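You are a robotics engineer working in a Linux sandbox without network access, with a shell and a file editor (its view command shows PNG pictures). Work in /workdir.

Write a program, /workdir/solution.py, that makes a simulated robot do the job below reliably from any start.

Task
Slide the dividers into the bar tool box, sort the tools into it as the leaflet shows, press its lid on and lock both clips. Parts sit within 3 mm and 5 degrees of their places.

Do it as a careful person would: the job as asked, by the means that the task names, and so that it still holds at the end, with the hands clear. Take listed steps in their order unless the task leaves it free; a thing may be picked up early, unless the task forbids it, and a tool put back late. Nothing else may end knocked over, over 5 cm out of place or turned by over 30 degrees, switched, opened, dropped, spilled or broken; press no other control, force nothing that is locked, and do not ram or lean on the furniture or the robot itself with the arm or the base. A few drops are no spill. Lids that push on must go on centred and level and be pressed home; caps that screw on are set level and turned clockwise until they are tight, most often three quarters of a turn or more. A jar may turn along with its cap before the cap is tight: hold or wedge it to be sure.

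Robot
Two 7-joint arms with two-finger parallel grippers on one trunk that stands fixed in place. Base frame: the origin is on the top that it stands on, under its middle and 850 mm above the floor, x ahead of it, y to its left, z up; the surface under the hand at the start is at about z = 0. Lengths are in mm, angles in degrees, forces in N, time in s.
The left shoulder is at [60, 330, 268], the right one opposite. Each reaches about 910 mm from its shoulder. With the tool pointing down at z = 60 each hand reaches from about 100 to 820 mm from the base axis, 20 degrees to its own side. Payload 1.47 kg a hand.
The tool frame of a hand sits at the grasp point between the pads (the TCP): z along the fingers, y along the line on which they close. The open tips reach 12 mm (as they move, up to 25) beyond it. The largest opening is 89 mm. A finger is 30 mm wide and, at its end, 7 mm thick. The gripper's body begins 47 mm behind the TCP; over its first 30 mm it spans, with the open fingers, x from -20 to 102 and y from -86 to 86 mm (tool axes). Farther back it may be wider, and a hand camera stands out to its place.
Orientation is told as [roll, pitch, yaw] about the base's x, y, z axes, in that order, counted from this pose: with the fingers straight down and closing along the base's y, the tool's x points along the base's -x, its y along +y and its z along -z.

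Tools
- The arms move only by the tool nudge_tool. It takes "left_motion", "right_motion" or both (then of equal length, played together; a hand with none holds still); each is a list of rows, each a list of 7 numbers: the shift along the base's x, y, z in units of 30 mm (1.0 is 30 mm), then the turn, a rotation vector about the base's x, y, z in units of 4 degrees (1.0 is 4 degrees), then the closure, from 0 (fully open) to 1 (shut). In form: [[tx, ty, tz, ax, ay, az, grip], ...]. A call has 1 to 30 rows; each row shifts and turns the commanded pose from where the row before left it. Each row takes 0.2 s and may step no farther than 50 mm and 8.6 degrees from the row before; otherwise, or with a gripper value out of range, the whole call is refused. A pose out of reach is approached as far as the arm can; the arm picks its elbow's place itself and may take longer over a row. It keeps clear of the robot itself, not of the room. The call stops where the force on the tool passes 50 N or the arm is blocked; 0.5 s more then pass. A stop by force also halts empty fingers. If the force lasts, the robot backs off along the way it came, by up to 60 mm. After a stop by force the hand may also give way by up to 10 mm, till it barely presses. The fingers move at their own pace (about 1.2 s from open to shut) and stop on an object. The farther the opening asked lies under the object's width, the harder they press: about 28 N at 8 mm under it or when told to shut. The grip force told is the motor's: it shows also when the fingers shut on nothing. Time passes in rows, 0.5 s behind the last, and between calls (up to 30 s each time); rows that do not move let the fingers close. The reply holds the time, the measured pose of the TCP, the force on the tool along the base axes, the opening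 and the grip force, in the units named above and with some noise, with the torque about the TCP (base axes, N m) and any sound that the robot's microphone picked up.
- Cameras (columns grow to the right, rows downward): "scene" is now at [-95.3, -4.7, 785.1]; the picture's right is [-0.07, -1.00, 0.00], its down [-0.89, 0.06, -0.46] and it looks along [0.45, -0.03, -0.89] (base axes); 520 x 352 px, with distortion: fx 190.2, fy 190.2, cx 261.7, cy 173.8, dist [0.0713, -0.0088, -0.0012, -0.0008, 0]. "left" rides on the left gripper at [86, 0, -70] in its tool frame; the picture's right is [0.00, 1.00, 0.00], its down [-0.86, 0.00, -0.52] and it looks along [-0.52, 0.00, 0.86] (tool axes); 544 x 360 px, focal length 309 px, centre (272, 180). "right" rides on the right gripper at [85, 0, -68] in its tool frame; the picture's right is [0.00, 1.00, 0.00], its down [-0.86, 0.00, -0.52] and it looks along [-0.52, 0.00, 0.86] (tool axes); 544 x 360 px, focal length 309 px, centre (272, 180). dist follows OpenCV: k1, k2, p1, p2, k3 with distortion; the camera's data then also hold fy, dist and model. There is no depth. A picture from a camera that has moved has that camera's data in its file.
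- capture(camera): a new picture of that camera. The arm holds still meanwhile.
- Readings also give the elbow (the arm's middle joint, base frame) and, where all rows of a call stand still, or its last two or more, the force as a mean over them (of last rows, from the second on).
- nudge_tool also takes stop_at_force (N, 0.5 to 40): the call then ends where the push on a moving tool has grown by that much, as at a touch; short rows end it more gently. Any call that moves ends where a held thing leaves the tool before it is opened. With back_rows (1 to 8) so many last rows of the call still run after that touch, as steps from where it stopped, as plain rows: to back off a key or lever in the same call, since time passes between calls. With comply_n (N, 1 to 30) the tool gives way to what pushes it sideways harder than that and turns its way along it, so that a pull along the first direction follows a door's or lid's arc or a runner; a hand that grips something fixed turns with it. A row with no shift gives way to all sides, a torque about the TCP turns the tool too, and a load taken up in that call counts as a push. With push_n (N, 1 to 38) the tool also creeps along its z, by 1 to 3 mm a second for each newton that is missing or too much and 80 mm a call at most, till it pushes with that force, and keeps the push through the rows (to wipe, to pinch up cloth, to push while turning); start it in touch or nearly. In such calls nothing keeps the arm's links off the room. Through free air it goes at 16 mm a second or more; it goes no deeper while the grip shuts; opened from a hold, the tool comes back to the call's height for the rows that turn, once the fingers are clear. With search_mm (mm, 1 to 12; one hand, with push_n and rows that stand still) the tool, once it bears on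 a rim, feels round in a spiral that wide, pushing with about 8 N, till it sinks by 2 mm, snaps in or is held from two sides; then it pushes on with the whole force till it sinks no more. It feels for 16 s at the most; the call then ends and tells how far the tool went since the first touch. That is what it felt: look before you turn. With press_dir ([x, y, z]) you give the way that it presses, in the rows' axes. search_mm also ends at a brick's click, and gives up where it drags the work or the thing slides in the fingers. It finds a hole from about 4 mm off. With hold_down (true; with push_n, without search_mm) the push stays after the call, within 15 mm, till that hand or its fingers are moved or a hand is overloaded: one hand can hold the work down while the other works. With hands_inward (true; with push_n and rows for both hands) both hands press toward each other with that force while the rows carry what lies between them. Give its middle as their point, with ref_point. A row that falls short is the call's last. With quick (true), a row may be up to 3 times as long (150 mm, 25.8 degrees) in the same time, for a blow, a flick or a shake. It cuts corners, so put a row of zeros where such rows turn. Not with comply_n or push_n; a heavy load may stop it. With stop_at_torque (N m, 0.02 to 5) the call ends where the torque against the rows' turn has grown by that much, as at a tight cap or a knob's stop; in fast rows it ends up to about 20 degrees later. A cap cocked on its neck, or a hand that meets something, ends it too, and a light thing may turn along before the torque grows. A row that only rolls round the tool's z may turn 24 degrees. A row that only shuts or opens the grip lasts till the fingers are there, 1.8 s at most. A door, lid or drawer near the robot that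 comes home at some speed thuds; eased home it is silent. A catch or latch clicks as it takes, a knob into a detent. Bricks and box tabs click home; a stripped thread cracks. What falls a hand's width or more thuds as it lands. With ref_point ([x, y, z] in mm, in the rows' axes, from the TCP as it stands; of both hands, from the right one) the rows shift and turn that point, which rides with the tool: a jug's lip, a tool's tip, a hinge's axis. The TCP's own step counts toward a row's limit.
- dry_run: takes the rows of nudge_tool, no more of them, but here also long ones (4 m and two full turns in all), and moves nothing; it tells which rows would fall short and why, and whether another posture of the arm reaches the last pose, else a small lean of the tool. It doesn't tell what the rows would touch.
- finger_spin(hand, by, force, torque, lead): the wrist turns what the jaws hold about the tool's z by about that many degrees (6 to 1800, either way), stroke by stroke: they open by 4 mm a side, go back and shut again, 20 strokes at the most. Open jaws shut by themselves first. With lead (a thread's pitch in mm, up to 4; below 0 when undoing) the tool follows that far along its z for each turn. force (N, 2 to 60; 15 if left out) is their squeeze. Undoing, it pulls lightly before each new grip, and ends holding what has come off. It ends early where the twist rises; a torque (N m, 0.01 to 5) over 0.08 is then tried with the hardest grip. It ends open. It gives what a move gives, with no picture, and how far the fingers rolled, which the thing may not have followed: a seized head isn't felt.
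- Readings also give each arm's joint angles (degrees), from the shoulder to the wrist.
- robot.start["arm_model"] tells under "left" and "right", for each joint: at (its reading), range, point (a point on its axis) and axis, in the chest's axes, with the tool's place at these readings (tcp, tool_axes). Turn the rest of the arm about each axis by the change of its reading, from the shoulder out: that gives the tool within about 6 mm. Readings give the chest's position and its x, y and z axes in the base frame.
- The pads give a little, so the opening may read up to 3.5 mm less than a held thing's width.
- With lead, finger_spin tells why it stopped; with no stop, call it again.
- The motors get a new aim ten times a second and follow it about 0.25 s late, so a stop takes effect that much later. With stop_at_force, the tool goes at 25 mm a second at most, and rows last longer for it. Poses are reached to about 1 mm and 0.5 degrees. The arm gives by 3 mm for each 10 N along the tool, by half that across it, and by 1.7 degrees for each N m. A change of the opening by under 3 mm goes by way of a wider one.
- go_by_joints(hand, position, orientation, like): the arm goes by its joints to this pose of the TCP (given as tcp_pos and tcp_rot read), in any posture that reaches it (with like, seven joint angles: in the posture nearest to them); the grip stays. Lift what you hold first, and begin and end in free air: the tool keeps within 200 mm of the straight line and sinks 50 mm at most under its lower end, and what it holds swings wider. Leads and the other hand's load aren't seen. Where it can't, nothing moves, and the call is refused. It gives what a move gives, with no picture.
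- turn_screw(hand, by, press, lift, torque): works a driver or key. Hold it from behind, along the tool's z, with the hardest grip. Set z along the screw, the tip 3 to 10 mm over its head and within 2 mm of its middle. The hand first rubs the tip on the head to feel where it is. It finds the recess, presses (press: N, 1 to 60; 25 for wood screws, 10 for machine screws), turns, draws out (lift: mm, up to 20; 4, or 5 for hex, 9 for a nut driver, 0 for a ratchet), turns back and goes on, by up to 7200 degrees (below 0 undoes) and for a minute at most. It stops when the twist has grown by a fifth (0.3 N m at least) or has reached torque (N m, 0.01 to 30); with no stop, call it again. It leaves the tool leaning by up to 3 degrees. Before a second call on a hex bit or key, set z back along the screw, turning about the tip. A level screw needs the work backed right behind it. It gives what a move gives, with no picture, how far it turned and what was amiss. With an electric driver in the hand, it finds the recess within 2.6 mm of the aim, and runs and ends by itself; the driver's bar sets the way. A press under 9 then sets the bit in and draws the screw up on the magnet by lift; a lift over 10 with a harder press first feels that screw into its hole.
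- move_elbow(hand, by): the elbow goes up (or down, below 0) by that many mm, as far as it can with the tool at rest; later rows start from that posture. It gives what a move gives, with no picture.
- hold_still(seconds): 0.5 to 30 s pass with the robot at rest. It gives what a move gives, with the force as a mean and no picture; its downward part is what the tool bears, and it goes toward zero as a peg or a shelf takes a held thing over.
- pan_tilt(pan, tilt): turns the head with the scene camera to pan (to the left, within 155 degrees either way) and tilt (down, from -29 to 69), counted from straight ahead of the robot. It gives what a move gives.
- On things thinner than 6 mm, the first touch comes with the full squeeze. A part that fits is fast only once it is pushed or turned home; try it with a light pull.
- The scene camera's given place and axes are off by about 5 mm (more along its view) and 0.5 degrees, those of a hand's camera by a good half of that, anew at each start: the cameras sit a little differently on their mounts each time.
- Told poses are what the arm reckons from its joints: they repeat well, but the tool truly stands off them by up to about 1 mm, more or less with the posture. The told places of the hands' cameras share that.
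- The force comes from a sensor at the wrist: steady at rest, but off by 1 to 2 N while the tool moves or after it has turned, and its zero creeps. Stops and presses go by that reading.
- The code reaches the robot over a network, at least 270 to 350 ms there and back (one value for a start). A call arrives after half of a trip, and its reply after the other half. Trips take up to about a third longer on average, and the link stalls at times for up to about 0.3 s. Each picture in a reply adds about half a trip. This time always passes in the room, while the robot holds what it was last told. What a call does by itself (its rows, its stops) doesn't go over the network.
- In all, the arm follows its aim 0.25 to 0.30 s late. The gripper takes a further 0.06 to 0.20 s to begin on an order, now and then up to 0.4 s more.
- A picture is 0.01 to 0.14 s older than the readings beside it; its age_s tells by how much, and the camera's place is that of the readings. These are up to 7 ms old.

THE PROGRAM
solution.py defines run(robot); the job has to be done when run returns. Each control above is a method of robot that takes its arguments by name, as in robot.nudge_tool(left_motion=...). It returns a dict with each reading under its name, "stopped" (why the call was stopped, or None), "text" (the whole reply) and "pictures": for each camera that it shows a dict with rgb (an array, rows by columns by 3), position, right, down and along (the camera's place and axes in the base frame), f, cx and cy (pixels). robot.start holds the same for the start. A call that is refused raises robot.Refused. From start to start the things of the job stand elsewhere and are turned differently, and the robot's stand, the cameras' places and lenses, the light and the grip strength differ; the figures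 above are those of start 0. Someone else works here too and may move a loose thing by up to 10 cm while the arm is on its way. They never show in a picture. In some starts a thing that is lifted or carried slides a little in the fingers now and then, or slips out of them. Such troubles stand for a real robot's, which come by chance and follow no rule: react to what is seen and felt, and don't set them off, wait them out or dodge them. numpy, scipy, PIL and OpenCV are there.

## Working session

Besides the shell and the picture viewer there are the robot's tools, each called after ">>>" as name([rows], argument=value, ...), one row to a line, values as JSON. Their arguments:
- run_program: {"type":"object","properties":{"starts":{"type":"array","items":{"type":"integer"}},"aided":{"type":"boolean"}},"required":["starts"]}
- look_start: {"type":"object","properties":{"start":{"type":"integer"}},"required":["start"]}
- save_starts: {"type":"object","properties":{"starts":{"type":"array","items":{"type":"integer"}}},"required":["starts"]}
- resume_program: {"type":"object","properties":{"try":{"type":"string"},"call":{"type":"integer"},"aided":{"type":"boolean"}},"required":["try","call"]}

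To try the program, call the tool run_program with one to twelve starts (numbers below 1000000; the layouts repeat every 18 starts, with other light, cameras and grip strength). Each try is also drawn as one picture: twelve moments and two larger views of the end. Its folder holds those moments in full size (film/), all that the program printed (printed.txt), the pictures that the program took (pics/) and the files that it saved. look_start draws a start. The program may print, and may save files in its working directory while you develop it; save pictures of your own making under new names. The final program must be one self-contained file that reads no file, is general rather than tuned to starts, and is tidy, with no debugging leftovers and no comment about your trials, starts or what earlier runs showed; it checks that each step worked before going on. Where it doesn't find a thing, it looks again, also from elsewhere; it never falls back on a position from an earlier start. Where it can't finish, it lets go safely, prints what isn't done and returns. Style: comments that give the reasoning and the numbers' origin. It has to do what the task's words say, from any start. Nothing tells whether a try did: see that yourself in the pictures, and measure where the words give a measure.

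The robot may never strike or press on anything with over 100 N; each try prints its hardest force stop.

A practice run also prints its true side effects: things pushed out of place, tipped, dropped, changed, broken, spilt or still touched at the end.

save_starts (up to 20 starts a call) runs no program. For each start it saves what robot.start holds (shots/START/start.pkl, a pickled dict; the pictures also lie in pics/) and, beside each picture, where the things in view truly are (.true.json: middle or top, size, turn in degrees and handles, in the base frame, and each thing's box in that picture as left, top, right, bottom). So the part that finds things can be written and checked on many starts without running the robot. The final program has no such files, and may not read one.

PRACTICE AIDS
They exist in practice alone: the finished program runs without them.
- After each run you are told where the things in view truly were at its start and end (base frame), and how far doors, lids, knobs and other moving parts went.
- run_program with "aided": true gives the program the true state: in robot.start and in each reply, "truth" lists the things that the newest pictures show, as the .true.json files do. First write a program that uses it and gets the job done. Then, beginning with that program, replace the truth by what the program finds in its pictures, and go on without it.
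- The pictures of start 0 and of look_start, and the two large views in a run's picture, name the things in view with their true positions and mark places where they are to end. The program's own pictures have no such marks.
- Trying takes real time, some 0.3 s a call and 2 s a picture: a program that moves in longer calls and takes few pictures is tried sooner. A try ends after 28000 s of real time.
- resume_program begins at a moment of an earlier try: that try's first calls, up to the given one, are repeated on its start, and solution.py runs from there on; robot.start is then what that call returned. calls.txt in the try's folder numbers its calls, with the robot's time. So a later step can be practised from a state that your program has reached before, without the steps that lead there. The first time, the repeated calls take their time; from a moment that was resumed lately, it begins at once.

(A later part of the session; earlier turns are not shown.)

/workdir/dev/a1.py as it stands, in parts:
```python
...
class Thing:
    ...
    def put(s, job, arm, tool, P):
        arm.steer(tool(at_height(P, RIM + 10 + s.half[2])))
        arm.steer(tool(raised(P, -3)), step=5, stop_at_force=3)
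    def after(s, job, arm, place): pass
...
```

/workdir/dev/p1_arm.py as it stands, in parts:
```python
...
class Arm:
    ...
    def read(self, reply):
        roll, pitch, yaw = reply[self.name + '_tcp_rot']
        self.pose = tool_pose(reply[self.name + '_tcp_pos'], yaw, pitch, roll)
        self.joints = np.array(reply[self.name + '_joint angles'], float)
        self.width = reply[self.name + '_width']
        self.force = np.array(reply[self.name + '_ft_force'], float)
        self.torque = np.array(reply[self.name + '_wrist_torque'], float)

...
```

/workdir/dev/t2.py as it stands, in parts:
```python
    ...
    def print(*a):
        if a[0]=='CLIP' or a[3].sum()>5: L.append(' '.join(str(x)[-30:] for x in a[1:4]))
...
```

>>> run_program(starts=[1,2,3,4,5,6,7,8,9,10,11,12], aided=true)

```text
start 1: the program ran to its end; ended at 557 s after 334 calls; force stops 0; side effects: none; picture: runs/017_start1/film.png
truly, at the start (base frame, mm): bar tool box middle [243.0, -99.0, 43.0], turned -4.0 degrees; long divider middle [345.0, 371.0, 34.0], turned 0.0 degrees; cross divider middle [420.0, 331.0, 34.0], turned 0.0 degrees; cross divider middle [270.0, 331.0, 34.0], turned 0.0 degrees; short divider middle [250.0, 291.0, 34.0], turned 0.0 degrees; sticker roll middle [116.0, 70.0, 20.0], turned 76.0 degrees; spare charger middle [267.0, 152.0, 35.0], turned -72.0 degrees; cased whisk middle [278.0, 489.0, 53.0], turned 59.0 degrees; straw bundle middle [433.0, -101.0, 9.0], turned -93.0 degrees; straw bundle middle [368.0, -292.0, 15.0], turned -4.0 degrees; small measuring cup middle [99.0, 206.0, 24.0], turned -113.0 degrees; small measuring cup middle [386.0, 55.0, 24.0], turned -8.0 degrees; small measuring cup middle [424.0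, 237.0, 30.0], turned -102.0 degrees; tool box lid middle [365.0, -412.0, 24.0], turned -4.0 degrees; right lid clip middle [381.0, -108.0, 58.0], turned to 149.6 degrees (shut 0.0, open 150.0); tool box leaflet middle [624.0, 7.0, 133.0], turned -93.0 degrees
truly, at the end (base frame, mm): bar tool box middle [245.0, -98.0, 43.0], turned -4.0 degrees; long divider middle [246.0, -57.0, 32.0], turned -4.0 degrees; cross divider middle [202.0, -120.0, 32.0], turned -93.0 degrees; cross divider middle [283.0, -127.0, 32.0], turned -94.0 degrees; short divider middle [162.0, -117.0, 32.0], turned -4.0 degrees; sticker roll middle [244.0, -122.0, 24.0], turned 151.0 degrees; spare charger middle [166.0, -83.0, 33.0], turned -4.0 degrees; cased whisk middle [335.0, -130.0, 31.0], turned 176.0 degrees; straw bundle middle [245.0, -38.0, 13.0], turned 176.0 degrees; straw bundle middle [253.0, -19.0, 13.0], turned -4.0 degrees; small measuring cup middle [99.0, 206.0, 24.0], turned -113.0 degrees; small measuring cup middle [244.0, -122.0, 55.0], turned -104.0 degrees; small measuring cup middle [244.0, -122.0, 69.0], turned -44.0 degrees; tool box lid middle [245.0, -98.0, 104.0], turned -4.0 degrees; right lid clip middle [381.0, -108.0, 83.0], turned to 30.6 degrees (shut 0.0, open 150.0); left lid clip middle [107.0, -89.0, 58.0], turned to 150.0 degrees (shut 0.0, open 150.0)
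truly, parts that move: right lid clip turns from 0 (shut) to 150 (open) degrees: 149.6 at the start, 21.6 to 150 on the way, 30.6 at the end; left lid clip turns from 0 (shut) to 150 (open) degrees: 149.6 at the start, 149.6 to 150 on the way, 150 at the end; left bench drawer slides from 0 (shut) to 340 (open) mm: 0 at the start, 0 to 0 on the way, 0 at the end; middle bench drawer slides from 0 (shut) to 340 (open) mm: 0 at the start, 0 to 0 on the way, 0 at the end

start 2: the program ran to its end; ended at 658 s after 377 calls; force stops 0; side effects: none; picture: runs/017_start2/film.png
truly, at the start (base frame, mm): bar tool box middle [310.0, -167.0, 43.0], turned -84.0 degrees; long divider middle [357.0, 286.0, 34.0], turned 1.0 degrees; cross divider middle [432.0, 247.0, 34.0], turned 1.0 degrees; cross divider middle [282.0, 245.0, 34.0], turned 1.0 degrees; short divider middle [262.0, 205.0, 34.0], turned 1.0 degrees; sticker roll middle [146.0, 170.0, 20.0], turned -56.0 degrees; spare charger middle [101.0, -58.0, 29.0], turned -84.0 degrees; cased whisk middle [377.0, 183.0, 59.0], turned 7.0 degrees; straw bundle middle [326.0, -348.0, 15.0], turned -1.0 degrees; straw bundle middle [312.0, -385.0, 15.0], turned -1.0 degrees; small measuring cup middle [273.0, 53.0, 30.0], turned 41.0 degrees; small measuring cup middle [477.0, 52.0, 30.0], turned -110.0 degrees; small measuring cup middle [507.0, -116.0, 24.0], turned 1.0 degrees; tool box lid middle [316.0, -505.0, 24.0], turned -1.0 degrees; tool box leaflet middle [681.0, -99.0, 133.0], turned -92.0 degrees; left lid clip middle [295.0, -29.0, 58.0], turned to 149.5 degrees (shut 0.0, open 150.0)
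truly, at the end (base frame, mm): bar tool box middle [312.0, -166.0, 43.0], turned -84.0 degrees; long divider middle [354.0, -161.0, 32.0], turned 96.0 degrees; cross divider middle [291.0, -208.0, 32.0], turned 6.0 degrees; cross divider middle [283.0, -128.0, 32.0], turned 6.0 degrees; short divider middle [279.0, -88.0, 32.0], turned -84.0 degrees; sticker roll middle [246.0, -90.0, 24.0], turned -125.0 degrees; spare charger middle [313.0, -82.0, 33.0], turned -84.0 degrees; cased whisk middle [295.0, -260.0, 31.0], turned -84.0 degrees; straw bundle middle [372.0, -163.0, 13.0], turned 96.0 degrees; straw bundle middle [392.0, -161.0, 13.0], turned 96.0 degrees; small measuring cup middle [287.0, -167.0, 56.0], turned -144.0 degrees; small measuring cup middle [288.0, -167.0, 42.0], turned -164.0 degrees; small measuring cup middle [288.0, -167.0, 28.0], turned -24.0 degrees; tool box lid middle [312.0, -166.0, 97.0], turned 96.0 degrees; left lid clip middle [299.0, -37.0, 85.0], turned to -0.0 degrees (shut 0.0, open 150.0); right lid clip middle [326.0, -302.0, 83.0], turned to 31.0 degrees (shut 0.0, open 150.0)
truly, parts that move: left lid clip turns from 0 (shut) to 150 (open) degrees: 149.5 at the start, -0 to 150 on the way, -0 at the end; right lid clip turns from 0 (shut) to 150 (open) degrees: 149.5 at the start, 23.7 to 150 on the way, 31 at the end; middle bench drawer slides from 0 (shut) to 340 (open) mm: 0 at the start, 0 to 0 on the way, 0 at the end

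start 3: the program ran to its end; ended at 567 s after 328 calls; force stops 0; side effects: none; picture: runs/017_start3/film.png
truly, at the start (base frame, mm): bar tool box middle [309.0, -175.0, 43.0], turned -176.0 degrees; long divider middle [345.0, 271.0, 34.0], turned 0.0 degrees; cross divider middle [420.0, 231.0, 34.0], turned 0.0 degrees; cross divider middle [270.0, 231.0, 34.0], turned 0.0 degrees; short divider middle [250.0, 191.0, 34.0], turned 0.0 degrees; sticker roll middle [270.0, 137.0, 26.0], turned -90.0 degrees; spare charger middle [233.0, 364.0, 29.0], turned -30.0 degrees; cased whisk middle [437.0, 137.0, 59.0], turned 158.0 degrees; straw bundle middle [342.0, -348.0, 15.0], turned -11.0 degrees; straw bundle middle [321.0, -383.0, 15.0], turned -11.0 degrees; small measuring cup middle [223.0, 47.0, 30.0], turned -72.0 degrees; small measuring cup middle [371.0, -4.0, 24.0], turned -60.0 degrees; small measuring cup middle [466.0, 35.0, 30.0], turned 135.0 degrees; tool box lid middle [305.0, -502.0, 24.0], turned -11.0 degrees; left lid clip middle [448.0, -164.0, 58.0], turned to 149.6 degrees (shut 0.0, open 150.0); right lid clip middle [171.0, -185.0, 58.0], turned to 149.6 degrees (shut 0.0, open 150.0)
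truly, at the end (base frame, mm): bar tool box middle [309.0, -175.0, 43.0], turned -177.0 degrees; long divider middle [312.0, -217.0, 32.0], turned 3.0 degrees; cross divider middle [348.0, -148.0, 32.0], turned -87.0 degrees; cross divider middle [267.0, -152.0, 32.0], turned 93.0 degrees; short divider middle [388.0, -146.0, 32.0], turned 3.0 degrees; sticker roll middle [386.0, -112.0, 24.0], turned -57.0 degrees; spare charger middle [389.0, -178.0, 33.0], turned -177.0 degrees; cased whisk middle [231.0, -153.0, 31.0], turned 3.0 degrees; straw bundle middle [308.0, -236.0, 13.0], turned 3.0 degrees; straw bundle middle [315.0, -255.0, 13.0], turned -177.0 degrees; small measuring cup middle [305.0, -148.0, 42.0], turned -18.0 degrees; small measuring cup middle [306.0, -148.0, 28.0], turned -138.0 degrees; small measuring cup middle [397.0, 63.0, 30.0], turned 135.0 degrees; tool box lid middle [309.0, -175.0, 97.0], turned 3.0 degrees; left lid clip middle [438.0, -169.0, 85.0], turned to -0.0 degrees (shut 0.0, open 150.0); right lid clip middle [171.0, -183.0, 58.0], turned to 150.0 degrees (shut 0.0, open 150.0)
truly, parts that move: left lid clip turns from 0 (shut) to 150 (open) degrees: 149.6 at the start, -0 to 150 on the way, -0 at the end; right lid clip turns from 0 (shut) to 150 (open) degrees: 149.6 at the start, 149.6 to 150 on the way, 150 at the end

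start 4: the program ran to its end; ended at 551 s after 334 calls; force stops 0; side effects: none; picture: runs/017_start4/film.png
truly, at the start (base frame, mm): bar tool box middle [317.0, -15.0, 43.0], turned 91.0 degrees; long divider middle [345.0, 421.0, 34.0], turned 0.0 degrees; cross divider middle [420.0, 381.0, 34.0], turned 0.0 degrees; cross divider middle [270.0, 381.0, 34.0], turned 0.0 degrees; short divider middle [250.0, 341.0, 34.0], turned 0.0 degrees; sticker roll middle [368.0, 536.0, 20.0], turned -54.0 degrees; spare charger middle [451.0, 216.0, 35.0], turned -39.0 degrees; cased whisk middle [262.0, 536.0, 53.0], turned -115.0 degrees; straw bundle middle [310.0, -202.0, 15.0], turned 0.0 degrees; straw bundle middle [296.0, -239.0, 15.0], turned 0.0 degrees; small measuring cup middle [233.0, 256.0, 30.0], turned 5.0 degrees; small measuring cup middle [70.0, 82.0, 24.0], turned -75.0 degrees; small measuring cup middle [485.0, 74.0, 24.0], turned 111.0 degrees; tool box lid middle [302.0, -359.0, 24.0], turned 0.0 degrees; left lid clip middle [318.0, -154.0, 58.0], turned to 149.6 degrees (shut 0.0, open 150.0); water pitcher lid middle [616.0, 538.0, 288.0], turned -111.0 degrees
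truly, at the end (base frame, mm): bar tool box middle [319.0, -12.0, 43.0], turned 91.0 degrees; long divider middle [278.0, -14.0, 32.0], turned -89.0 degrees; cross divider middle [344.0, -53.0, 32.0], turned 2.0 degrees; cross divider middle [343.0, 28.0, 32.0], turned 2.0 degrees; short divider middle [345.0, -92.0, 32.0], turned 91.0 degrees; sticker roll middle [379.0, -92.0, 24.0], turned -109.0 degrees; spare charger middle [312.0, -94.0, 33.0], turned -89.0 degrees; cased whisk middle [346.0, 82.0, 31.0], turned -89.0 degrees; straw bundle middle [310.0, -202.0, 15.0], turned 0.0 degrees; straw bundle middle [296.0, -239.0, 15.0], turned 0.0 degrees; small measuring cup middle [233.0, 256.0, 30.0], turned 5.0 degrees; small measuring cup middle [344.0, -11.0, 42.0], turned -29.0 degrees; small measuring cup middle [344.0, -11.0, 28.0], turned 51.0 degrees; tool box lid middle [319.0, -12.0, 97.0], turned 91.0 degrees; right lid clip middle [317.0, 117.0, 85.0], turned to -0.0 degrees (shut 0.0, open 150.0); left lid clip middle [321.0, -141.0, 85.0], turned to -0.0 degrees (shut 0.0, open 150.0)
truly, parts that move: left lid clip turns from 0 (shut) to 150 (open) degrees: 149.6 at the start, -0 to 150 on the way, -0 at the end; right lid clip turns from 0 (shut) to 150 (open) degrees: 149.6 at the start, -0 to 150 on the way, -0 at the end; left bench drawer slides from 0 (shut) to 340 (open) mm: 0 at the start, 0 to 0 on the way, 0 at the end; middle bench drawer slides from 0 (shut) to 340 (open) mm: 0 at the start, 0 to 0 on the way, 0 at the end

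start 5: the program ran to its end; ended at 607 s after 329 calls; force stops 0; side effects: none; picture: runs/017_start5/film.png
truly, at the start (base frame, mm): bar tool box middle [358.0, -161.0, 43.0], turned -95.0 degrees; long divider middle [345.0, 271.0, 34.0], turned 0.0 degrees; cross divider middle [420.0, 231.0, 34.0], turned 0.0 degrees; cross divider middle [270.0, 231.0, 34.0], turned 0.0 degrees; short divider middle [250.0, 191.0, 34.0], turned 0.0 degrees; sticker roll middle [79.0, -128.0, 20.0], turned -57.0 degrees; spare charger middle [502.0, -154.0, 29.0], turned 119.0 degrees; cased whisk middle [568.0, 166.0, 53.0], turned -149.0 degrees; straw bundle middle [339.0, -355.0, 15.0], turned 3.0 degrees; straw bundle middle [327.0, -394.0, 15.0], turned 3.0 degrees; small measuring cup middle [109.0, 60.0, 24.0], turned -146.0 degrees; small measuring cup middle [316.0, 360.0, 24.0], turned -93.0 degrees; small measuring cup middle [462.0, 36.0, 30.0], turned -40.0 degrees; tool box lid middle [340.0, -514.0, 24.0], turned 3.0 degrees; left lid clip middle [370.0, -23.0, 58.0], turned to 149.6 degrees (shut 0.0, open 150.0); right lid clip middle [346.0, -299.0, 58.0], turned to 149.6 degrees (shut 0.0, open 150.0)
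truly, at the end (base frame, mm): bar tool box middle [361.0, -159.0, 43.0], turned -95.0 degrees; long divider middle [403.0, -161.0, 32.0], turned -95.0 degrees; cross divider middle [340.0, -116.0, 32.0], turned -4.0 degrees; cross divider middle [333.0, -196.0, 32.0], turned -4.0 degrees; short divider middle [343.0, -75.0, 32.0], turned 85.0 degrees; sticker roll middle [310.0, -73.0, 24.0], turned 167.0 degrees; spare charger middle [502.0, -154.0, 29.0], turned 119.0 degrees; cased whisk middle [331.0, -236.0, 31.0], turned -95.0 degrees; straw bundle middle [339.0, -355.0, 15.0], turned 3.0 degrees; straw bundle middle [441.0, -163.0, 13.0], turned -95.0 degrees; small measuring cup middle [337.0, -156.0, 42.0], turned -115.0 degrees; small measuring cup middle [337.0, -156.0, 56.0], turned 165.0 degrees; small measuring cup middle [337.0, -155.0, 28.0], turned -16.0 degrees; tool box lid middle [361.0, -159.0, 97.0], turned 85.0 degrees; left lid clip middle [372.0, -30.0, 85.0], turned to -0.0 degrees (shut 0.0, open 150.0); right lid clip middle [350.0, -287.0, 85.0], turned to -0.0 degrees (shut 0.0, open 150.0)
truly, parts that move: left lid clip turns from 0 (shut) to 150 (open) degrees: 149.6 at the start, -0 to 150 on the way, -0 at the end; right lid clip turns from 0 (shut) to 150 (open) degrees: 149.6 at the start, -0 to 150 on the way, -0 at the end; middle bench drawer slides from 0 (shut) to 340 (open) mm: 0 at the start, 0 to 0 on the way, 0 at the end

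start 6: the program ran to its end; ended at 527 s after 309 calls; force stops 0; side effects: none; picture: runs/017_start6/film.png
truly, at the start (base frame, mm): bar tool box middle [356.0, -80.0, 43.0], turned -15.0 degrees; long divider middle [345.0, 371.0, 34.0], turned 0.0 degrees; cross divider middle [420.0, 331.0, 34.0], turned 0.0 degrees; cross divider middle [270.0, 331.0, 34.0], turned 0.0 degrees; short divider middle [250.0, 291.0, 34.0], turned 0.0 degrees; sticker roll middle [350.0, 276.0, 26.0], turned -2.0 degrees; spare charger middle [316.0, 89.0, 29.0], turned 60.0 degrees; cased whisk middle [568.0, 266.0, 53.0], turned 127.0 degrees; straw bundle middle [350.0, -247.0, 15.0], turned -1.0 degrees; straw bundle middle [335.0, -285.0, 15.0], turned -1.0 degrees; small measuring cup middle [220.0, 96.0, 24.0], turned 177.0 degrees; small measuring cup middle [125.0, 123.0, 24.0], turned 35.0 degrees; small measuring cup middle [470.0, 147.0, 30.0], turned -166.0 degrees; tool box lid middle [339.0, -405.0, 24.0], turned -1.0 degrees; right lid clip middle [490.0, -116.0, 58.0], turned to 149.6 degrees (shut 0.0, open 150.0); left tool tray middle [345.0, 255.0, 10.0], turned -90.0 degrees
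truly, at the end (base frame, mm): bar tool box middle [357.0, -77.0, 43.0], turned -15.0 degrees; long divider middle [367.0, -36.0, 32.0], turned -15.0 degrees; cross divider middle [311.0, -90.0, 32.0], turned -104.0 degrees; cross divider middle [390.0, -111.0, 32.0], turned 76.0 degrees; short divider middle [273.0, -80.0, 32.0], turned -15.0 degrees; sticker roll middle [264.0, -112.0, 24.0], turned -37.0 degrees; spare charger middle [281.0, -48.0, 33.0], turned -14.0 degrees; cased whisk middle [434.0, -121.0, 31.0], turned 166.0 degrees; straw bundle middle [375.0, -20.0, 13.0], turned -15.0 degrees; straw bundle middle [379.0, 0.0, 13.0], turned -15.0 degrees; small measuring cup middle [351.0, -100.0, 28.0], turned 26.0 degrees; small measuring cup middle [125.0, 123.0, 24.0], turned 35.0 degrees; small measuring cup middle [351.0, -100.0, 42.0], turned 11.0 degrees; tool box lid middle [357.0, -77.0, 97.0], turned -15.0 degrees; right lid clip middle [491.0, -113.0, 58.0], turned to 149.9 degrees (shut 0.0, open 150.0); left lid clip middle [223.0, -41.0, 58.0], turned to 149.9 degrees (shut 0.0, open 150.0)
truly, parts that move: right lid clip turns from 0 (shut) to 150 (open) degrees: 149.6 at the start, 149.6 to 149.9 on the way, 149.9 at the end; left lid clip turns from 0 (shut) to 150 (open) degrees: 149.6 at the start, 149.6 to 149.9 on the way, 149.9 at the end

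start 7: the program ran to its end; ended at 538 s after 325 calls; force stops 0; side effects: none; picture: runs/017_start7/film.png
truly, at the start (base frame, mm): bar tool box middle [259.0, -118.0, 43.0], turned 179.0 degrees; long divider middle [345.0, 371.0, 34.0], turned 0.0 degrees; cross divider middle [420.0, 331.0, 34.0], turned 0.0 degrees; cross divider middle [270.0, 331.0, 34.0], turned 0.0 degrees; short divider middle [250.0, 291.0, 34.0], turned 0.0 degrees; sticker roll middle [352.0, 467.0, 20.0], turned -120.0 degrees; spare charger middle [541.0, 241.0, 29.0], turned 157.0 degrees; cased whisk middle [388.0, 184.0, 59.0], turned 93.0 degrees; straw bundle middle [358.0, -257.0, 15.0], turned 1.0 degrees; straw bundle middle [345.0, -295.0, 15.0], turned 1.0 degrees; small measuring cup middle [98.0, 150.0, 24.0], turned 124.0 degrees; small measuring cup middle [288.0, 50.0, 24.0], turned 112.0 degrees; small measuring cup middle [485.0, -78.0, 24.0], turned 94.0 degrees; tool box lid middle [353.0, -415.0, 24.0], turned 1.0 degrees; left lid clip middle [398.0, -120.0, 58.0], turned to 149.6 degrees (shut 0.0, open 150.0); left tool tray middle [345.0, 255.0, 10.0], turned -90.0 degrees
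truly, at the end (base frame, mm): bar tool box middle [282.0, -114.0, 43.0], turned 176.0 degrees; long divider middle [275.0, -173.0, 29.0], turned -5.0 degrees; cross divider middle [345.0, -120.0, 15.0], turned -74.0 degrees; cross divider middle [246.0, -93.0, 49.0], turned -77.0 degrees; short divider middle [360.0, -89.0, 39.0], turned -15.0 degrees; sticker roll middle [370.0, -61.0, 28.0], turned 106.0 degrees; spare charger middle [379.0, -111.0, 46.0], turned -15.0 degrees; cased whisk middle [192.0, -79.0, 31.0], turned -3.0 degrees; straw bundle middle [289.0, -175.0, 44.0], turned 177.0 degrees; straw bundle middle [284.0, -195.0, 42.0], turned -4.0 degrees; small measuring cup middle [98.0, 150.0, 24.0], turned 124.0 degrees; small measuring cup middle [290.0, -91.0, 42.0], turned 22.0 degrees; small measuring cup middle [289.0, -91.0, 28.0], turned -126.0 degrees; tool box lid middle [282.0, -114.0, 97.0], turned -4.0 degrees; left lid clip middle [410.0, -123.0, 85.0], turned to -0.0 degrees (shut 0.0, open 150.0); right lid clip middle [144.0, -104.0, 58.0], turned to 150.0 degrees (shut 0.0, open 150.0)
truly, parts that move: left lid clip turns from 0 (shut) to 150 (open) degrees: 149.6 at the start, -0 to 150 on the way, -0 at the end; right lid clip turns from 0 (shut) to 150 (open) degrees: 149.6 at the start, 149.6 to 150 on the way, 150 at the end; middle bench drawer slides from 0 (shut) to 340 (open) mm: 0 at the start, 0 to 0 on the way, 0 at the end

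start 8: the program ran to its end; ended at 541 s after 326 calls; force stops 0; side effects: none; picture: runs/017_start8/film.png
truly, at the start (base frame, mm): bar tool box middle [246.0, -59.0, 43.0], turned 146.0 degrees; long divider middle [345.0, 371.0, 34.0], turned 0.0 degrees; cross divider middle [420.0, 331.0, 34.0], turned 0.0 degrees; cross divider middle [270.0, 331.0, 34.0], turned 0.0 degrees; short divider middle [250.0, 291.0, 34.0], turned 0.0 degrees; sticker roll middle [238.0, 479.0, 20.0], turned -94.0 degrees; spare charger middle [312.0, 147.0, 35.0], turned 11.0 degrees; cased whisk middle [542.0, 285.0, 53.0], turned -155.0 degrees; straw bundle middle [353.0, -253.0, 15.0], turned 0.0 degrees; straw bundle middle [339.0, -291.0, 15.0], turned 0.0 degrees; small measuring cup middle [224.0, 157.0, 30.0], turned 18.0 degrees; small measuring cup middle [458.0, 148.0, 30.0], turned 15.0 degrees; small measuring cup middle [230.0, 243.0, 30.0], turned 111.0 degrees; tool box lid middle [345.0, -411.0, 24.0], turned 0.0 degrees; left lid clip middle [361.0, -137.0, 58.0], turned to 149.6 degrees (shut 0.0, open 150.0); water pitcher lid middle [616.0, 488.0, 288.0], turned -111.0 degrees
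truly, at the end (base frame, mm): bar tool box middle [248.0, -57.0, 43.0], turned 146.0 degrees; long divider middle [225.0, -92.0, 32.0], turned -34.0 degrees; cross divider middle [295.0, -59.0, 32.0], turned -124.0 degrees; cross divider middle [228.0, -14.0, 32.0], turned 56.0 degrees; short divider middle [330.0, -82.0, 32.0], turned -34.0 degrees; sticker roll middle [250.0, 460.0, 20.0], turned -62.0 degrees; spare charger middle [312.0, -109.0, 33.0], turned -34.0 degrees; cased whisk middle [199.0, 5.0, 31.0], turned 144.0 degrees; straw bundle middle [216.0, -108.0, 13.0], turned 146.0 degrees; straw bundle middle [205.0, -125.0, 13.0], turned -34.0 degrees; small measuring cup middle [264.0, -36.0, 42.0], turned 87.0 degrees; small measuring cup middle [263.0, -37.0, 28.0], turned 26.0 degrees; small measuring cup middle [230.0, 243.0, 30.0], turned 111.0 degrees; tool box lid middle [248.0, -57.0, 97.0], turned 146.0 degrees; left lid clip middle [360.0, -132.0, 84.0], turned to 23.5 degrees (shut 0.0, open 150.0); right lid clip middle [133.0, 20.0, 58.0], turned to 150.0 degrees (shut 0.0, open 150.0)
truly, parts that move: left lid clip turns from 0 (shut) to 150 (open) degrees: 149.6 at the start, 13 to 150 on the way, 23.5 at the end; right lid clip turns from 0 (shut) to 150 (open) degrees: 149.6 at the start, 149.6 to 150 on the way, 150 at the end; left bench drawer slides from 0 (shut) to 340 (open) mm: 0 at the start, 0 to 0 on the way, 0 at the end; middle bench drawer slides from 0 (shut) to 340 (open) mm: 0 at the start, 0 to 0 on the way, 0 at the end

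start 9: the program ran to its end; ended at 484 s after 292 calls; force stops 0; side effects: none; picture: runs/017_start9/film.png
truly, at the start (base frame, mm): bar tool box middle [379.0, -60.0, 43.0], turned 18.0 degrees; long divider middle [364.0, 355.0, 34.0], turned -3.0 degrees; cross divider middle [437.0, 311.0, 34.0], turned -3.0 degrees; cross divider middle [287.0, 319.0, 34.0], turned -3.0 degrees; short divider middle [265.0, 280.0, 34.0], turned -3.0 degrees; sticker roll middle [22.0, 197.0, 20.0], turned -141.0 degrees; spare charger middle [353.0, 444.0, 29.0], turned 155.0 degrees; cased whisk middle [135.0, 104.0, 53.0], turned -67.0 degrees; straw bundle middle [385.0, -243.0, 15.0], turned -2.0 degrees; straw bundle middle [370.0, -280.0, 15.0], turned -2.0 degrees; small measuring cup middle [248.0, 147.0, 30.0], turned -113.0 degrees; small measuring cup middle [343.0, 142.0, 30.0], turned -88.0 degrees; small measuring cup middle [444.0, 224.0, 30.0], turned -150.0 degrees; tool box lid middle [372.0, -401.0, 24.0], turned -2.0 degrees; water pitcher lid middle [616.0, 488.0, 288.0], turned -111.0 degrees; right lid clip middle [511.0, -17.0, 58.0], turned to 149.6 degrees (shut 0.0, open 150.0)
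truly, at the end (base frame, mm): bar tool box middle [382.0, -61.0, 43.0], turned 18.0 degrees; long divider middle [368.0, -22.0, 32.0], turned 18.0 degrees; cross divider middle [351.0, -97.0, 32.0], turned -71.0 degrees; cross divider middle [428.0, -72.0, 32.0], turned 109.0 degrees; short divider middle [313.0, -110.0, 32.0], turned 18.0 degrees; sticker roll middle [22.0, 197.0, 20.0], turned -141.0 degrees; spare charger middle [302.0, -78.0, 33.0], turned -162.0 degrees; cased whisk middle [464.0, -60.0, 31.0], turned -161.0 degrees; straw bundle middle [363.0, -6.0, 13.0], turned 18.0 degrees; straw bundle middle [357.0, 14.0, 13.0], turned 18.0 degrees; small measuring cup middle [390.0, -84.0, 42.0], turned -162.0 degrees; small measuring cup middle [390.0, -85.0, 28.0], turned -60.0 degrees; small measuring cup middle [390.0, -85.0, 56.0], turned -122.0 degrees; tool box lid middle [382.0, -61.0, 97.0], turned 18.0 degrees; right lid clip middle [513.0, -18.0, 58.0], turned to 149.9 degrees (shut 0.0, open 150.0); left lid clip middle [250.0, -104.0, 58.0], turned to 149.9 degrees (shut 0.0, open 150.0)
truly, parts that move: right lid clip turns from 0 (shut) to 150 (open) degrees: 149.6 at the start, 149.6 to 149.9 on the way, 149.9 at the end; left lid clip turns from 0 (shut) to 150 (open) degrees: 149.6 at the start, 149.6 to 149.9 on the way, 149.9 at the end

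start 10: the program ran to its end; ended at 537 s after 315 calls; force stops 0; side effects: none; picture: runs/017_start10/film.png
truly, at the start (base frame, mm): bar tool box middle [289.0, -200.0, 43.0], turned 170.0 degrees; long divider middle [295.0, 271.0, 34.0], turned 0.0 degrees; cross divider middle [370.0, 231.0, 34.0], turned 0.0 degrees; cross divider middle [220.0, 231.0, 34.0], turned 0.0 degrees; short divider middle [200.0, 191.0, 34.0], turned 0.0 degrees; sticker roll middle [497.0, 170.0, 20.0], turned -169.0 degrees; spare charger middle [274.0, -26.0, 29.0], turned 142.0 degrees; cased whisk middle [400.0, 145.0, 59.0], turned -90.0 degrees; straw bundle middle [296.0, -356.0, 15.0], turned 0.0 degrees; straw bundle middle [283.0, -394.0, 15.0], turned 0.0 degrees; small measuring cup middle [191.0, 90.0, 30.0], turned -159.0 degrees; small measuring cup middle [6.0, 149.0, 24.0], turned 7.0 degrees; small measuring cup middle [324.0, 353.0, 24.0], turned -84.0 degrees; tool box lid middle [289.0, -514.0, 24.0], turned 0.0 degrees; left lid clip middle [425.0, -225.0, 58.0], turned to 149.6 degrees (shut 0.0, open 150.0); water pitcher lid middle [566.0, 388.0, 288.0], turned -111.0 degrees
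truly, at the end (base frame, mm): bar tool box middle [293.0, -195.0, 43.0], turned 170.0 degrees; long divider middle [286.0, -236.0, 32.0], turned -10.0 degrees; cross divider middle [337.0, -177.0, 32.0], turned -100.0 degrees; cross divider middle [258.0, -163.0, 32.0], turned -100.0 degrees; short divider middle [377.0, -184.0, 32.0], turned -10.0 degrees; sticker roll middle [383.0, -152.0, 24.0], turned 110.0 degrees; spare charger middle [372.0, -217.0, 33.0], turned 170.0 degrees; cased whisk middle [264.0, 50.0, 35.0], turned 9.0 degrees; straw bundle middle [296.0, -356.0, 15.0], turned 0.0 degrees; straw bundle middle [283.0, -274.0, 13.0], turned 170.0 degrees; small measuring cup middle [298.0, -170.0, 28.0], turned 111.0 degrees; small measuring cup middle [6.0, 149.0, 24.0], turned 7.0 degrees; small measuring cup middle [298.0, -169.0, 42.0], turned -166.0 degrees; tool box lid middle [293.0, -195.0, 97.0], turned -10.0 degrees; right lid clip middle [158.0, -171.0, 83.0], turned to 30.9 degrees (shut 0.0, open 150.0); left lid clip middle [430.0, -219.0, 58.0], turned to 150.0 degrees (shut 0.0, open 150.0)
truly, parts that move: left lid clip turns from 0 (shut) to 150 (open) degrees: 149.6 at the start, 149.6 to 150 on the way, 150 at the end; right lid clip turns from 0 (shut) to 150 (open) degrees: 149.6 at the start, 20.2 to 150 on the way, 30.9 at the end

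start 11: the program ran to its end; ended at 568 s after 328 calls; force stops 0; side effects: none; picture: runs/017_start11/film.png
truly, at the start (base frame, mm): bar tool box middle [217.0, -91.0, 43.0], turned -96.0 degrees; long divider middle [307.0, 336.0, 34.0], turned 1.0 degrees; cross divider middle [383.0, 298.0, 34.0], turned 1.0 degrees; cross divider middle [233.0, 294.0, 34.0], turned 1.0 degrees; short divider middle [214.0, 254.0, 34.0], turned 1.0 degrees; sticker roll middle [110.0, 206.0, 20.0], turned 0.0 degrees; spare charger middle [388.0, 136.0, 35.0], turned 149.0 degrees; cased whisk middle [400.0, -48.0, 53.0], turned -71.0 degrees; straw bundle middle [285.0, -302.0, 15.0], turned 2.0 degrees; straw bundle middle [272.0, -340.0, 15.0], turned 2.0 degrees; small measuring cup middle [228.0, 114.0, 30.0], turned 14.0 degrees; small measuring cup middle [434.0, 245.0, 30.0], turned 74.0 degrees; small measuring cup middle [313.0, 124.0, 30.0], turned -128.0 degrees; tool box lid middle [282.0, -460.0, 24.0], turned 2.0 degrees; tool box leaflet middle [591.0, -80.0, 133.0], turned -93.0 degrees; water pitcher lid middle [566.0, 438.0, 288.0], turned -111.0 degrees
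truly, at the end (base frame, mm): bar tool box middle [214.0, -90.0, 43.0], turned -96.0 degrees; long divider middle [255.0, -93.0, 32.0], turned -96.0 degrees; cross divider middle [186.0, -127.0, 32.0], turned -5.0 degrees; cross divider middle [197.0, -47.0, 58.0], turned -5.0 degrees; short divider middle [214.0, 254.0, 34.0], turned 1.0 degrees; sticker roll middle [110.0, 206.0, 20.0], turned 0.0 degrees; spare charger middle [230.0, -10.0, 33.0], turned 84.0 degrees; cased whisk middle [182.0, -168.0, 31.0], turned -96.0 degrees; straw bundle middle [273.0, -98.0, 13.0], turned 84.0 degrees; straw bundle middle [293.0, -98.0, 13.0], turned 84.0 degrees; small measuring cup middle [190.0, -86.0, 28.0], turned 44.0 degrees; small measuring cup middle [189.0, -88.0, 56.0], turned -17.0 degrees; small measuring cup middle [189.0, -87.0, 42.0], turned 83.0 degrees; tool box lid middle [279.0, -459.0, 24.0], turned 2.0 degrees; left lid clip middle [228.0, 54.0, 74.0], turned to 78.1 degrees (shut 0.0, open 150.0); right lid clip middle [199.0, -233.0, 77.0], turned to 68.4 degrees (shut 0.0, open 150.0)
truly, parts that move: right lid clip turns from 0 (shut) to 150 (open) degrees: 149.6 at the start, 68.4 to 149.8 on the way, 68.4 at the end; left lid clip turns from 0 (shut) to 150 (open) degrees: 149.6 at the start, 77.2 to 149.9 on the way, 78.1 at the end

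start 12: the program ran to its end; ended at 671 s after 363 calls; force stops 0; side effects: none; picture: runs/017_start12/film.png
truly, at the start (base frame, mm): bar tool box middle [394.0, -154.0, 43.0], turned -80.0 degrees; long divider middle [345.0, 271.0, 34.0], turned 0.0 degrees; cross divider middle [420.0, 231.0, 34.0], turned 0.0 degrees; cross divider middle [270.0, 231.0, 34.0], turned 0.0 degrees; short divider middle [250.0, 191.0, 34.0], turned 0.0 degrees; sticker roll middle [317.0, 65.0, 26.0], turned -56.0 degrees; spare charger middle [40.0, 131.0, 29.0], turned 57.0 degrees; cased whisk middle [425.0, 169.0, 59.0], turned -155.0 degrees; straw bundle middle [338.0, -352.0, 15.0], turned -3.0 degrees; straw bundle middle [322.0, -389.0, 15.0], turned -3.0 degrees; small measuring cup middle [153.0, -69.0, 24.0], turned 131.0 degrees; small measuring cup middle [224.0, 64.0, 30.0], turned 79.0 degrees; small measuring cup middle [574.0, 205.0, 24.0], turned 114.0 degrees; tool box lid middle [323.0, -509.0, 24.0], turned -3.0 degrees; right lid clip middle [418.0, -291.0, 58.0], turned to 149.6 degrees (shut 0.0, open 150.0); tool box leaflet middle [634.0, -166.0, 133.0], turned -90.0 degrees
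truly, at the end (base frame, mm): bar tool box middle [397.0, -153.0, 43.0], turned -80.0 degrees; long divider middle [438.0, -144.0, 32.0], turned 100.0 degrees; cross divider middle [366.0, -116.0, 32.0], turned -170.0 degrees; cross divider middle [380.0, -196.0, 32.0], turned 10.0 degrees; short divider middle [359.0, -77.0, 32.0], turned 100.0 degrees; sticker roll middle [326.0, -84.0, 24.0], turned -139.0 degrees; spare charger middle [390.0, -71.0, 33.0], turned -80.0 degrees; cased whisk middle [384.0, -230.0, 31.0], turned 100.0 degrees; straw bundle middle [455.0, -144.0, 13.0], turned 99.0 degrees; straw bundle middle [475.0, -140.0, 13.0], turned 100.0 degrees; small measuring cup middle [373.0, -157.0, 28.0], turned 121.0 degrees; small measuring cup middle [373.0, -157.0, 42.0], turned 121.0 degrees; small measuring cup middle [373.0, -157.0, 56.0], turned 159.0 degrees; tool box lid middle [397.0, -153.0, 97.0], turned 100.0 degrees; left lid clip middle [375.0, -25.0, 85.0], turned to -0.0 degrees (shut 0.0, open 150.0); right lid clip middle [420.0, -286.0, 84.0], turned to 26.8 degrees (shut 0.0, open 150.0)
truly, parts that move: right lid clip turns from 0 (shut) to 150 (open) degrees: 149.6 at the start, 13.9 to 150 on the way, 26.8 at the end; left lid clip turns from 0 (shut) to 150 (open) degrees: 149.6 at the start, -0 to 150 on the way, -0 at the end; middle bench drawer slides from 0 (shut) to 340 (open) mm: 0 at the start, 0 to 0 on the way, 0 at the end
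```

```bash
cd /workdir/runs; python3 - <<'E'
import re
for s in range(1,13):
    L=open(f'017_start{s}/log.txt').read().split('\n'); out=[]; cur=None; seen=set()
    for l in L:
        if l.startswith('CHOOSE'): cur=l[7:].split(' [')[0].replace('small measuring ','')
        m=re.search(r'#(\d+) (\w+).*INHAND\[(.*?)\] tilt (\d+)/(\d+)',l)
        if m and m[2]=='captu':
            d=list(map(int,m[3].split(',')))
            if (max(map(abs,d))>=3 or abs(int(m[4])-int(m[5]))>=2) and cur not in seen: seen.add(cur); out.append(f'SLID {cur} #{m[1]} {d} {m[4]}/{m[5]}')
        if l.startswith(('MOVED','TROUBLE')): out.append(' '.join(l.replace('small measuring ','').replace('array','').split())[:75])
        if 'thud' in l or 'leaves' in l or 'left the' in l or 'slip' in l: out.append('>>'+l[:8]+l[-110:])
    print(s,L[-2],re.findall(r"leaflet', (\[.*?\))",L[2] if 'START' in L[2] else ' '.join(L[:8])),' | '.join(out))
E
```

```text
1 real 762 cpu 8 ['[624.0, 7.0, 133.0], -93.0)'] TROUBLE sticker roll NoWay('the left arm finds no clear way to [ 172. -152. | >>   #134 ,0.0] t=224.0 [253.9,-108.5,507.7] [-0.6,-0.8,73.2] F[-0.8,0.7,-0.8] T[-0.14,-0.13,0.0] w=23.2/0.0 heard: thud | TROUBLE cup1 NoWay('the right arm finds no clear way to [103. 200. 177.]') | SLID white straws left #233 [1, -1, -1] 14/0 | SLID lid right #285 [-1, 0, -1] 2/0 | >>   #304 ,-4.2] F[0.1,0.4,0.1] T[-0.05,0.01,0.03] w=55.6/0.1 stopped in row 4 (left hand): the held thing left the tool | TROUBLE clip NoWay('the left arm finds no clear way to [ 56. -119. 143.]')
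2 real 957 cpu 7 ['[681.0, -99.0, 133.0], -92.0)'] SLID white straws right #273 [-1, 0, -2] 27/29
3 real 752 cpu 7 [] TROUBLE cup1 Trouble('missed cup1') | TROUBLE clip NoWay('the left arm finds no clear way to [ 129. -184. 151.]')
4 real 759 cpu 8 [] MOVED low sticker roll (([-35., 86., 0.]), ([0., 0., 0.])) | TROUBLE cup2 NoWay('the right arm finds no clear way to [233. 256. 179.]') | TROUBLE white straws NoWay('the left arm finds no clear way to [ 212. -239. | TROUBLE black straws NoWay('the left arm finds no clear way to [ 224. -202.
5 real 804 cpu 7 [] SLID short divider right #88 [1, 0, 3] 0/0 | TROUBLE spare charger NoWay('no grasp for spare charger') | SLID sticker roll left #116 [2, 0, 7] 0/0 | TROUBLE black straws NoWay('the right arm finds no clear way to [ 255. -359 | >>   #316 95.0] F[0.1,0.4,0.0] T[-0.05,-0.01,0.01] w=56.0/0.2 stopped in row 4 (left hand): the held thing left the tool
6 real 695 cpu 7 [] SLID spare charger right #110 [0, 0, 3] 0/0 | TROUBLE cup1 Trouble('missed cup1') | TROUBLE clip NoWay('clip') | TROUBLE clip NoWay('the right arm finds no clear way to [187. 5. 148.]')
7 real 748 cpu 7 [] TROUBLE long divider Trouble('rim') | SLID cross divider0 left #41 [0, 0, 2] 2/0 | TROUBLE cross divider0 Trouble('rim') | SLID short divider right #82 [0, 0, 11] 0/0 | >>   #144 0.0,0.0] t=235.0 [340.4,-59.8,151.4] [0.7,-0.5,89.1] F[-0.2,0.0,-0.1] T[0.01,-0.02,0.0] w=88.8/0.1 heard: thud | TROUBLE cup2 NoWay('the right arm finds no clear way to [102. 149. 178.]') | TROUBLE clip NoWay('the left arm finds no clear way to [ 92. -135. 143.]')
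8 real 727 cpu 7 [] SLID cross divider1 right #66 [-1, 0, 3] 3/0 | >>   #135 487.5,170.0] [0.1,0.0,-64.1] F[0.0,0.0,0.0] T[0.01,0.01,0.0] w=16.5/0.1 INHAND[-18,1,121] tilt 0/0 heard: thud | SLID sticker roll left #136 [-23, 2, 121] 0/0 | >>   #137 0/18.9 q[-80,-53,38,160,32,69,49] INHAND[-23,2,120] tilt 0/0 stopped (left hand): the held thing left the tool | TROUBLE sticker roll Trouble('the left arm was stopped: stopped (left hand) | >>TROUBLE m was stopped: stopped (left hand): the held thing left the tool; the commanded pose is now the measured one') | TROUBLE cup2 NoWay('the right arm finds no clear way to [230. 243. 179.]') | TROUBLE clip NoWay('clip') | >>   #307 6.2] F[0.2,0.3,-0.3] T[-0.03,0.04,0.02] w=55.7/0.0 stopped in row 4 (right hand): the held thing left the tool
9 real 601 cpu 5 [] SLID cross divider0 left #41 [0, -1, 1] 2/0 | TROUBLE sticker roll NoWay('no grasp for sticker roll') | TROUBLE clip NoWay('clip') | TROUBLE clip NoWay('the left arm finds no clear way to [ 207. -118. 147.]')
10 real 697 cpu 9 [] TROUBLE cup1 NoWay('the left arm finds no clear way to [ -1. 146. 177.]') | MOVED low cup2 (([-9., 54., 0.]), ([0., 0., 0.])) | TROUBLE cased whisk NoWay('the left arm finds no clear way to [ 215. -191.  | >>   #223 0.0] t=389.4 [282.2,-118.8,397.8] [-21.9,-18.6,129.5] F[0.8,-0.1,0.0] T[0.02,0.12,0.03] w=59.5/0.2 heard: thud | TROUBLE black straws Trouble('missed black straws') | TROUBLE clip NoWay('clip')
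11 real 679 cpu 7 ['[591.0, -80.0, 133.0], -93.0)'] SLID cross divider0 right #44 [1, -1, 3] 3/0 | TROUBLE short divider NoWay('the right arm finds no clear way to [214. 254. | TROUBLE sticker roll NoWay('the right arm finds no clear way to [126. 193.  | SLID white straws right #228 [0, -1, -1] 27/29 | SLID lid right #266 [-3, -2, 113] 0/0 | TROUBLE lid Lost('lid')
12 real 895 cpu 8 ['[634.0, -166.0, 133.0], -90.0)'] >>   #328 1] F[-0.5,0.4,0.1] T[-0.05,-0.06,-0.05] w=55.8/0.0 stopped in row 4 (right hand): the held thing left the tool | >>   #353 0.1] F[0.2,0.1,-0.1] T[-0.03,0.04,-0.01] w=56.1/0.1 stopped in row 4 (left hand): the held thing left the tool
```

```bash
cd /workdir/runs; f(){ grep -E "^   #($2) " 017_start$1/log.txt | sed -E 's/ T\[[^]]*\]//; s/\{.camera.*\}//; s/stop_at_force/sf/; s/ q\[[^]]*\]//' | cut -c4-165; echo; }; f 8 "13[2-7]"; f 11 "26[2-6]"; f 7 "7[89]|8[0-4]"; f 5 "11[3-8]|121"; f 8 "6[2-6]" | grep captu;  grep -B3 -h "missed" 017_start{3,6,10}/log.txt | sed -E 's/ T\[[^]]*\]//' | grep -v captu| cut -c4-175
```

```text
#132 nudge l  d=[0.0,0.0,0.0] t=226.8 [257.2,487.6,49.4] [0.1,-0.1,-64.1] F[0.0,0.2,0.0] w=17.1/23.2
#133 captu l  INHAND[0,1,0] tilt 0/0
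#134 nudge l  d=[0.0,0.0,14.0] t=228.8 [257.2,487.9,63.0] [0.1,0.0,-64.1] F[0.0,-0.2,-0.2] w=17.1/23.2 INHAND[0,-1,0] tilt 0/0
#135 nudge l  d=[0.0,0.0,106.2] t=230.4 [256.7,487.5,170.0] [0.1,0.0,-64.1] F[0.0,0.0,0.0] w=16.5/0.1 INHAND[-18,1,121] tilt 0/0 heard: thud
#136 captu l  INHAND[-23,2,121] tilt 0/0
#137 go_by l  t=232.0 [256.7,487.5,169.8] [0.1,0.0,-64.1] F[0.0,0.1,0.0] w=0.0/18.9 INHAND[-23,2,120] tilt 0/0 stopped (left hand): the held thing left the tool

#262 nudge r  d=[0.0,0.0,0.0] t=462.9 [283.3,-460.7,51.4] [0.3,0.3,-178.3] F[-0.2,-0.2,0.3] w=13.9/27.8
#263 captu r  INHAND[0,-1,0] tilt 0/0
#264 nudge r  d=[0.0,0.0,14.0] t=465.1 [282.8,-460.1,65.4] [0.4,0.3,-178.3] F[0.3,0.0,-1.2] w=13.9/27.5 INHAND[-1,0,0] tilt 0/0
#265 nudge r  d=[0.0,0.0,100.1] t=466.8 [282.7,-460.3,164.8] [0.4,0.4,-178.3] F[0.1,0.1,0.3] w=0.0/22.5 INHAND[-3,-2,113] tilt 0/0
#266 captu r  INHAND[-3,-2,113] tilt 0/0

#78 nudge r  d=[0.0,0.0,0.0] t=125.2 [249.7,290.9,66.3] [0.0,-0.1,-179.9] F[0.0,0.1,0.0] w=3.0/24.5
#79 captu r  INHAND[0,0,0] tilt 0/0
#80 nudge r  d=[0.0,0.0,14.0] t=127.2 [249.5,291.1,81.3] [0.0,-0.1,-179.9] F[-0.1,0.2,-0.3] w=3.0/24.8 INHAND[0,0,11] tilt 0/0
#81 nudge r  d=[0.0,0.0,99.3] t=129.1 [249.4,291.1,180.5] [0.0,-0.1,-179.9] F[0.0,-0.1,0.0] w=3.0/24.7 INHAND[0,0,11] tilt 0/0
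#82 captu r  INHAND[0,0,11] tilt 0/0
#83 go_by r  t=132.2 [339.9,-94.0,179.5] [-0.1,-0.3,179.3] F[-0.5,0.0,0.1] w=3.0/24.9 INHAND[0,0,10] tilt 1/0
#84 captu r  INHAND[0,-1,10] tilt 1/0

#113 nudge l  d=[0.0,0.0,105.7] t=199.7 [94.2,-113.4,169.4] [0.3,-0.1,133.1] F[0.2,0.2,-0.8] w=16.5/28.1 INHAND[1,0,0] tilt 0/0
#114 captu l  INHAND[1,0,0] tilt 0/0
#115 go_by l  t=204.7 [307.6,-87.0,169.7] [0.0,-0.1,-4.6] F[0.0,-0.4,-0.5] w=15.7/27.9 INHAND[1,0,7] tilt 0/0
#116 captu l  INHAND[2,0,7] tilt 0/0
#117 nudge l  d=[-1.0,0.0,-24.3] t=206.4 [306.0,-86.4,145.6] [0.5,-0.1,-5.1] F[-0.1,-0.5,-0.6] w=15.7/27.6 INHAND[0,-1,7] tilt 1/0
#118 nudge l {'sf': 3} d=[0.6,-0.6,-95.2] t=211.3 [306.5,-87.3,60.5] [0.1,0.0,-5.1] F[0.0,0.4,0.6] w=15.7/27.9 INHAND[1,0,7] tilt 0/0 stopped in row 20 (left hand
#121 nudge l  d=[0.0,0.0,89.5] t=214.8 [305.7,-87.2,150.1] [0.0,0.4,-5.1] F[0.0,0.2,-0.2] w=22.0/0.1

#64 captu r  INHAND[0,0,0] tilt 0/0
#66 captu r  INHAND[-1,0,3] tilt 3/0
#173 nudge l {'stop_at_force': 4} d=[0.4,0.9,-41.9] t=303.5 [466.0,35.1,63.7] [0.0,-0.2,135.0] F[-0.2,-0.2,0.4] w=72.0/0.0
#174 nudge l  d=[0.0,0.0,0.0] t=305.1 [465.8,35.1,63.8] [0.0,-0.1,135.0] F[-0.1,-0.1,0.2] w=44.8/0.1
UBLE small measuring cup1 Trouble('missed small measuring cup1')

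#174 nudge r {'stop_at_force': 4} d=[0.2,-0.1,-106.8] t=298.9 [127.1,126.2,165.1] [0.2,-15.0,-125.1] F[0.0,-0.1,-0.1] w=72.0/0.2 right hand out of reach, approached as far 
#175 nudge r  d=[0.0,0.0,0.0] t=300.4 [127.1,126.2,165.0] [0.2,-15.0,-125.1] F[-0.1,0.0,-0.1] w=44.9/0.0
UBLE small measuring cup1 Trouble('missed small measuring cup1')

#258 nudge l {'stop_at_force': 4} d=[-0.6,0.5,-42.3] t=446.3 [212.5,-356.6,76.9] [0.1,0.0,179.9] F[-0.1,0.1,0.0] w=26.5/0.1 left hand out of reach, approached as far as the
#259 nudge l  d=[0.0,0.0,0.0] t=448.0 [212.5,-356.6,76.8] [0.1,0.0,179.9] F[0.2,0.0,-0.5] w=0.0/22.1
UBLE black straws Trouble('missed black straws')
```

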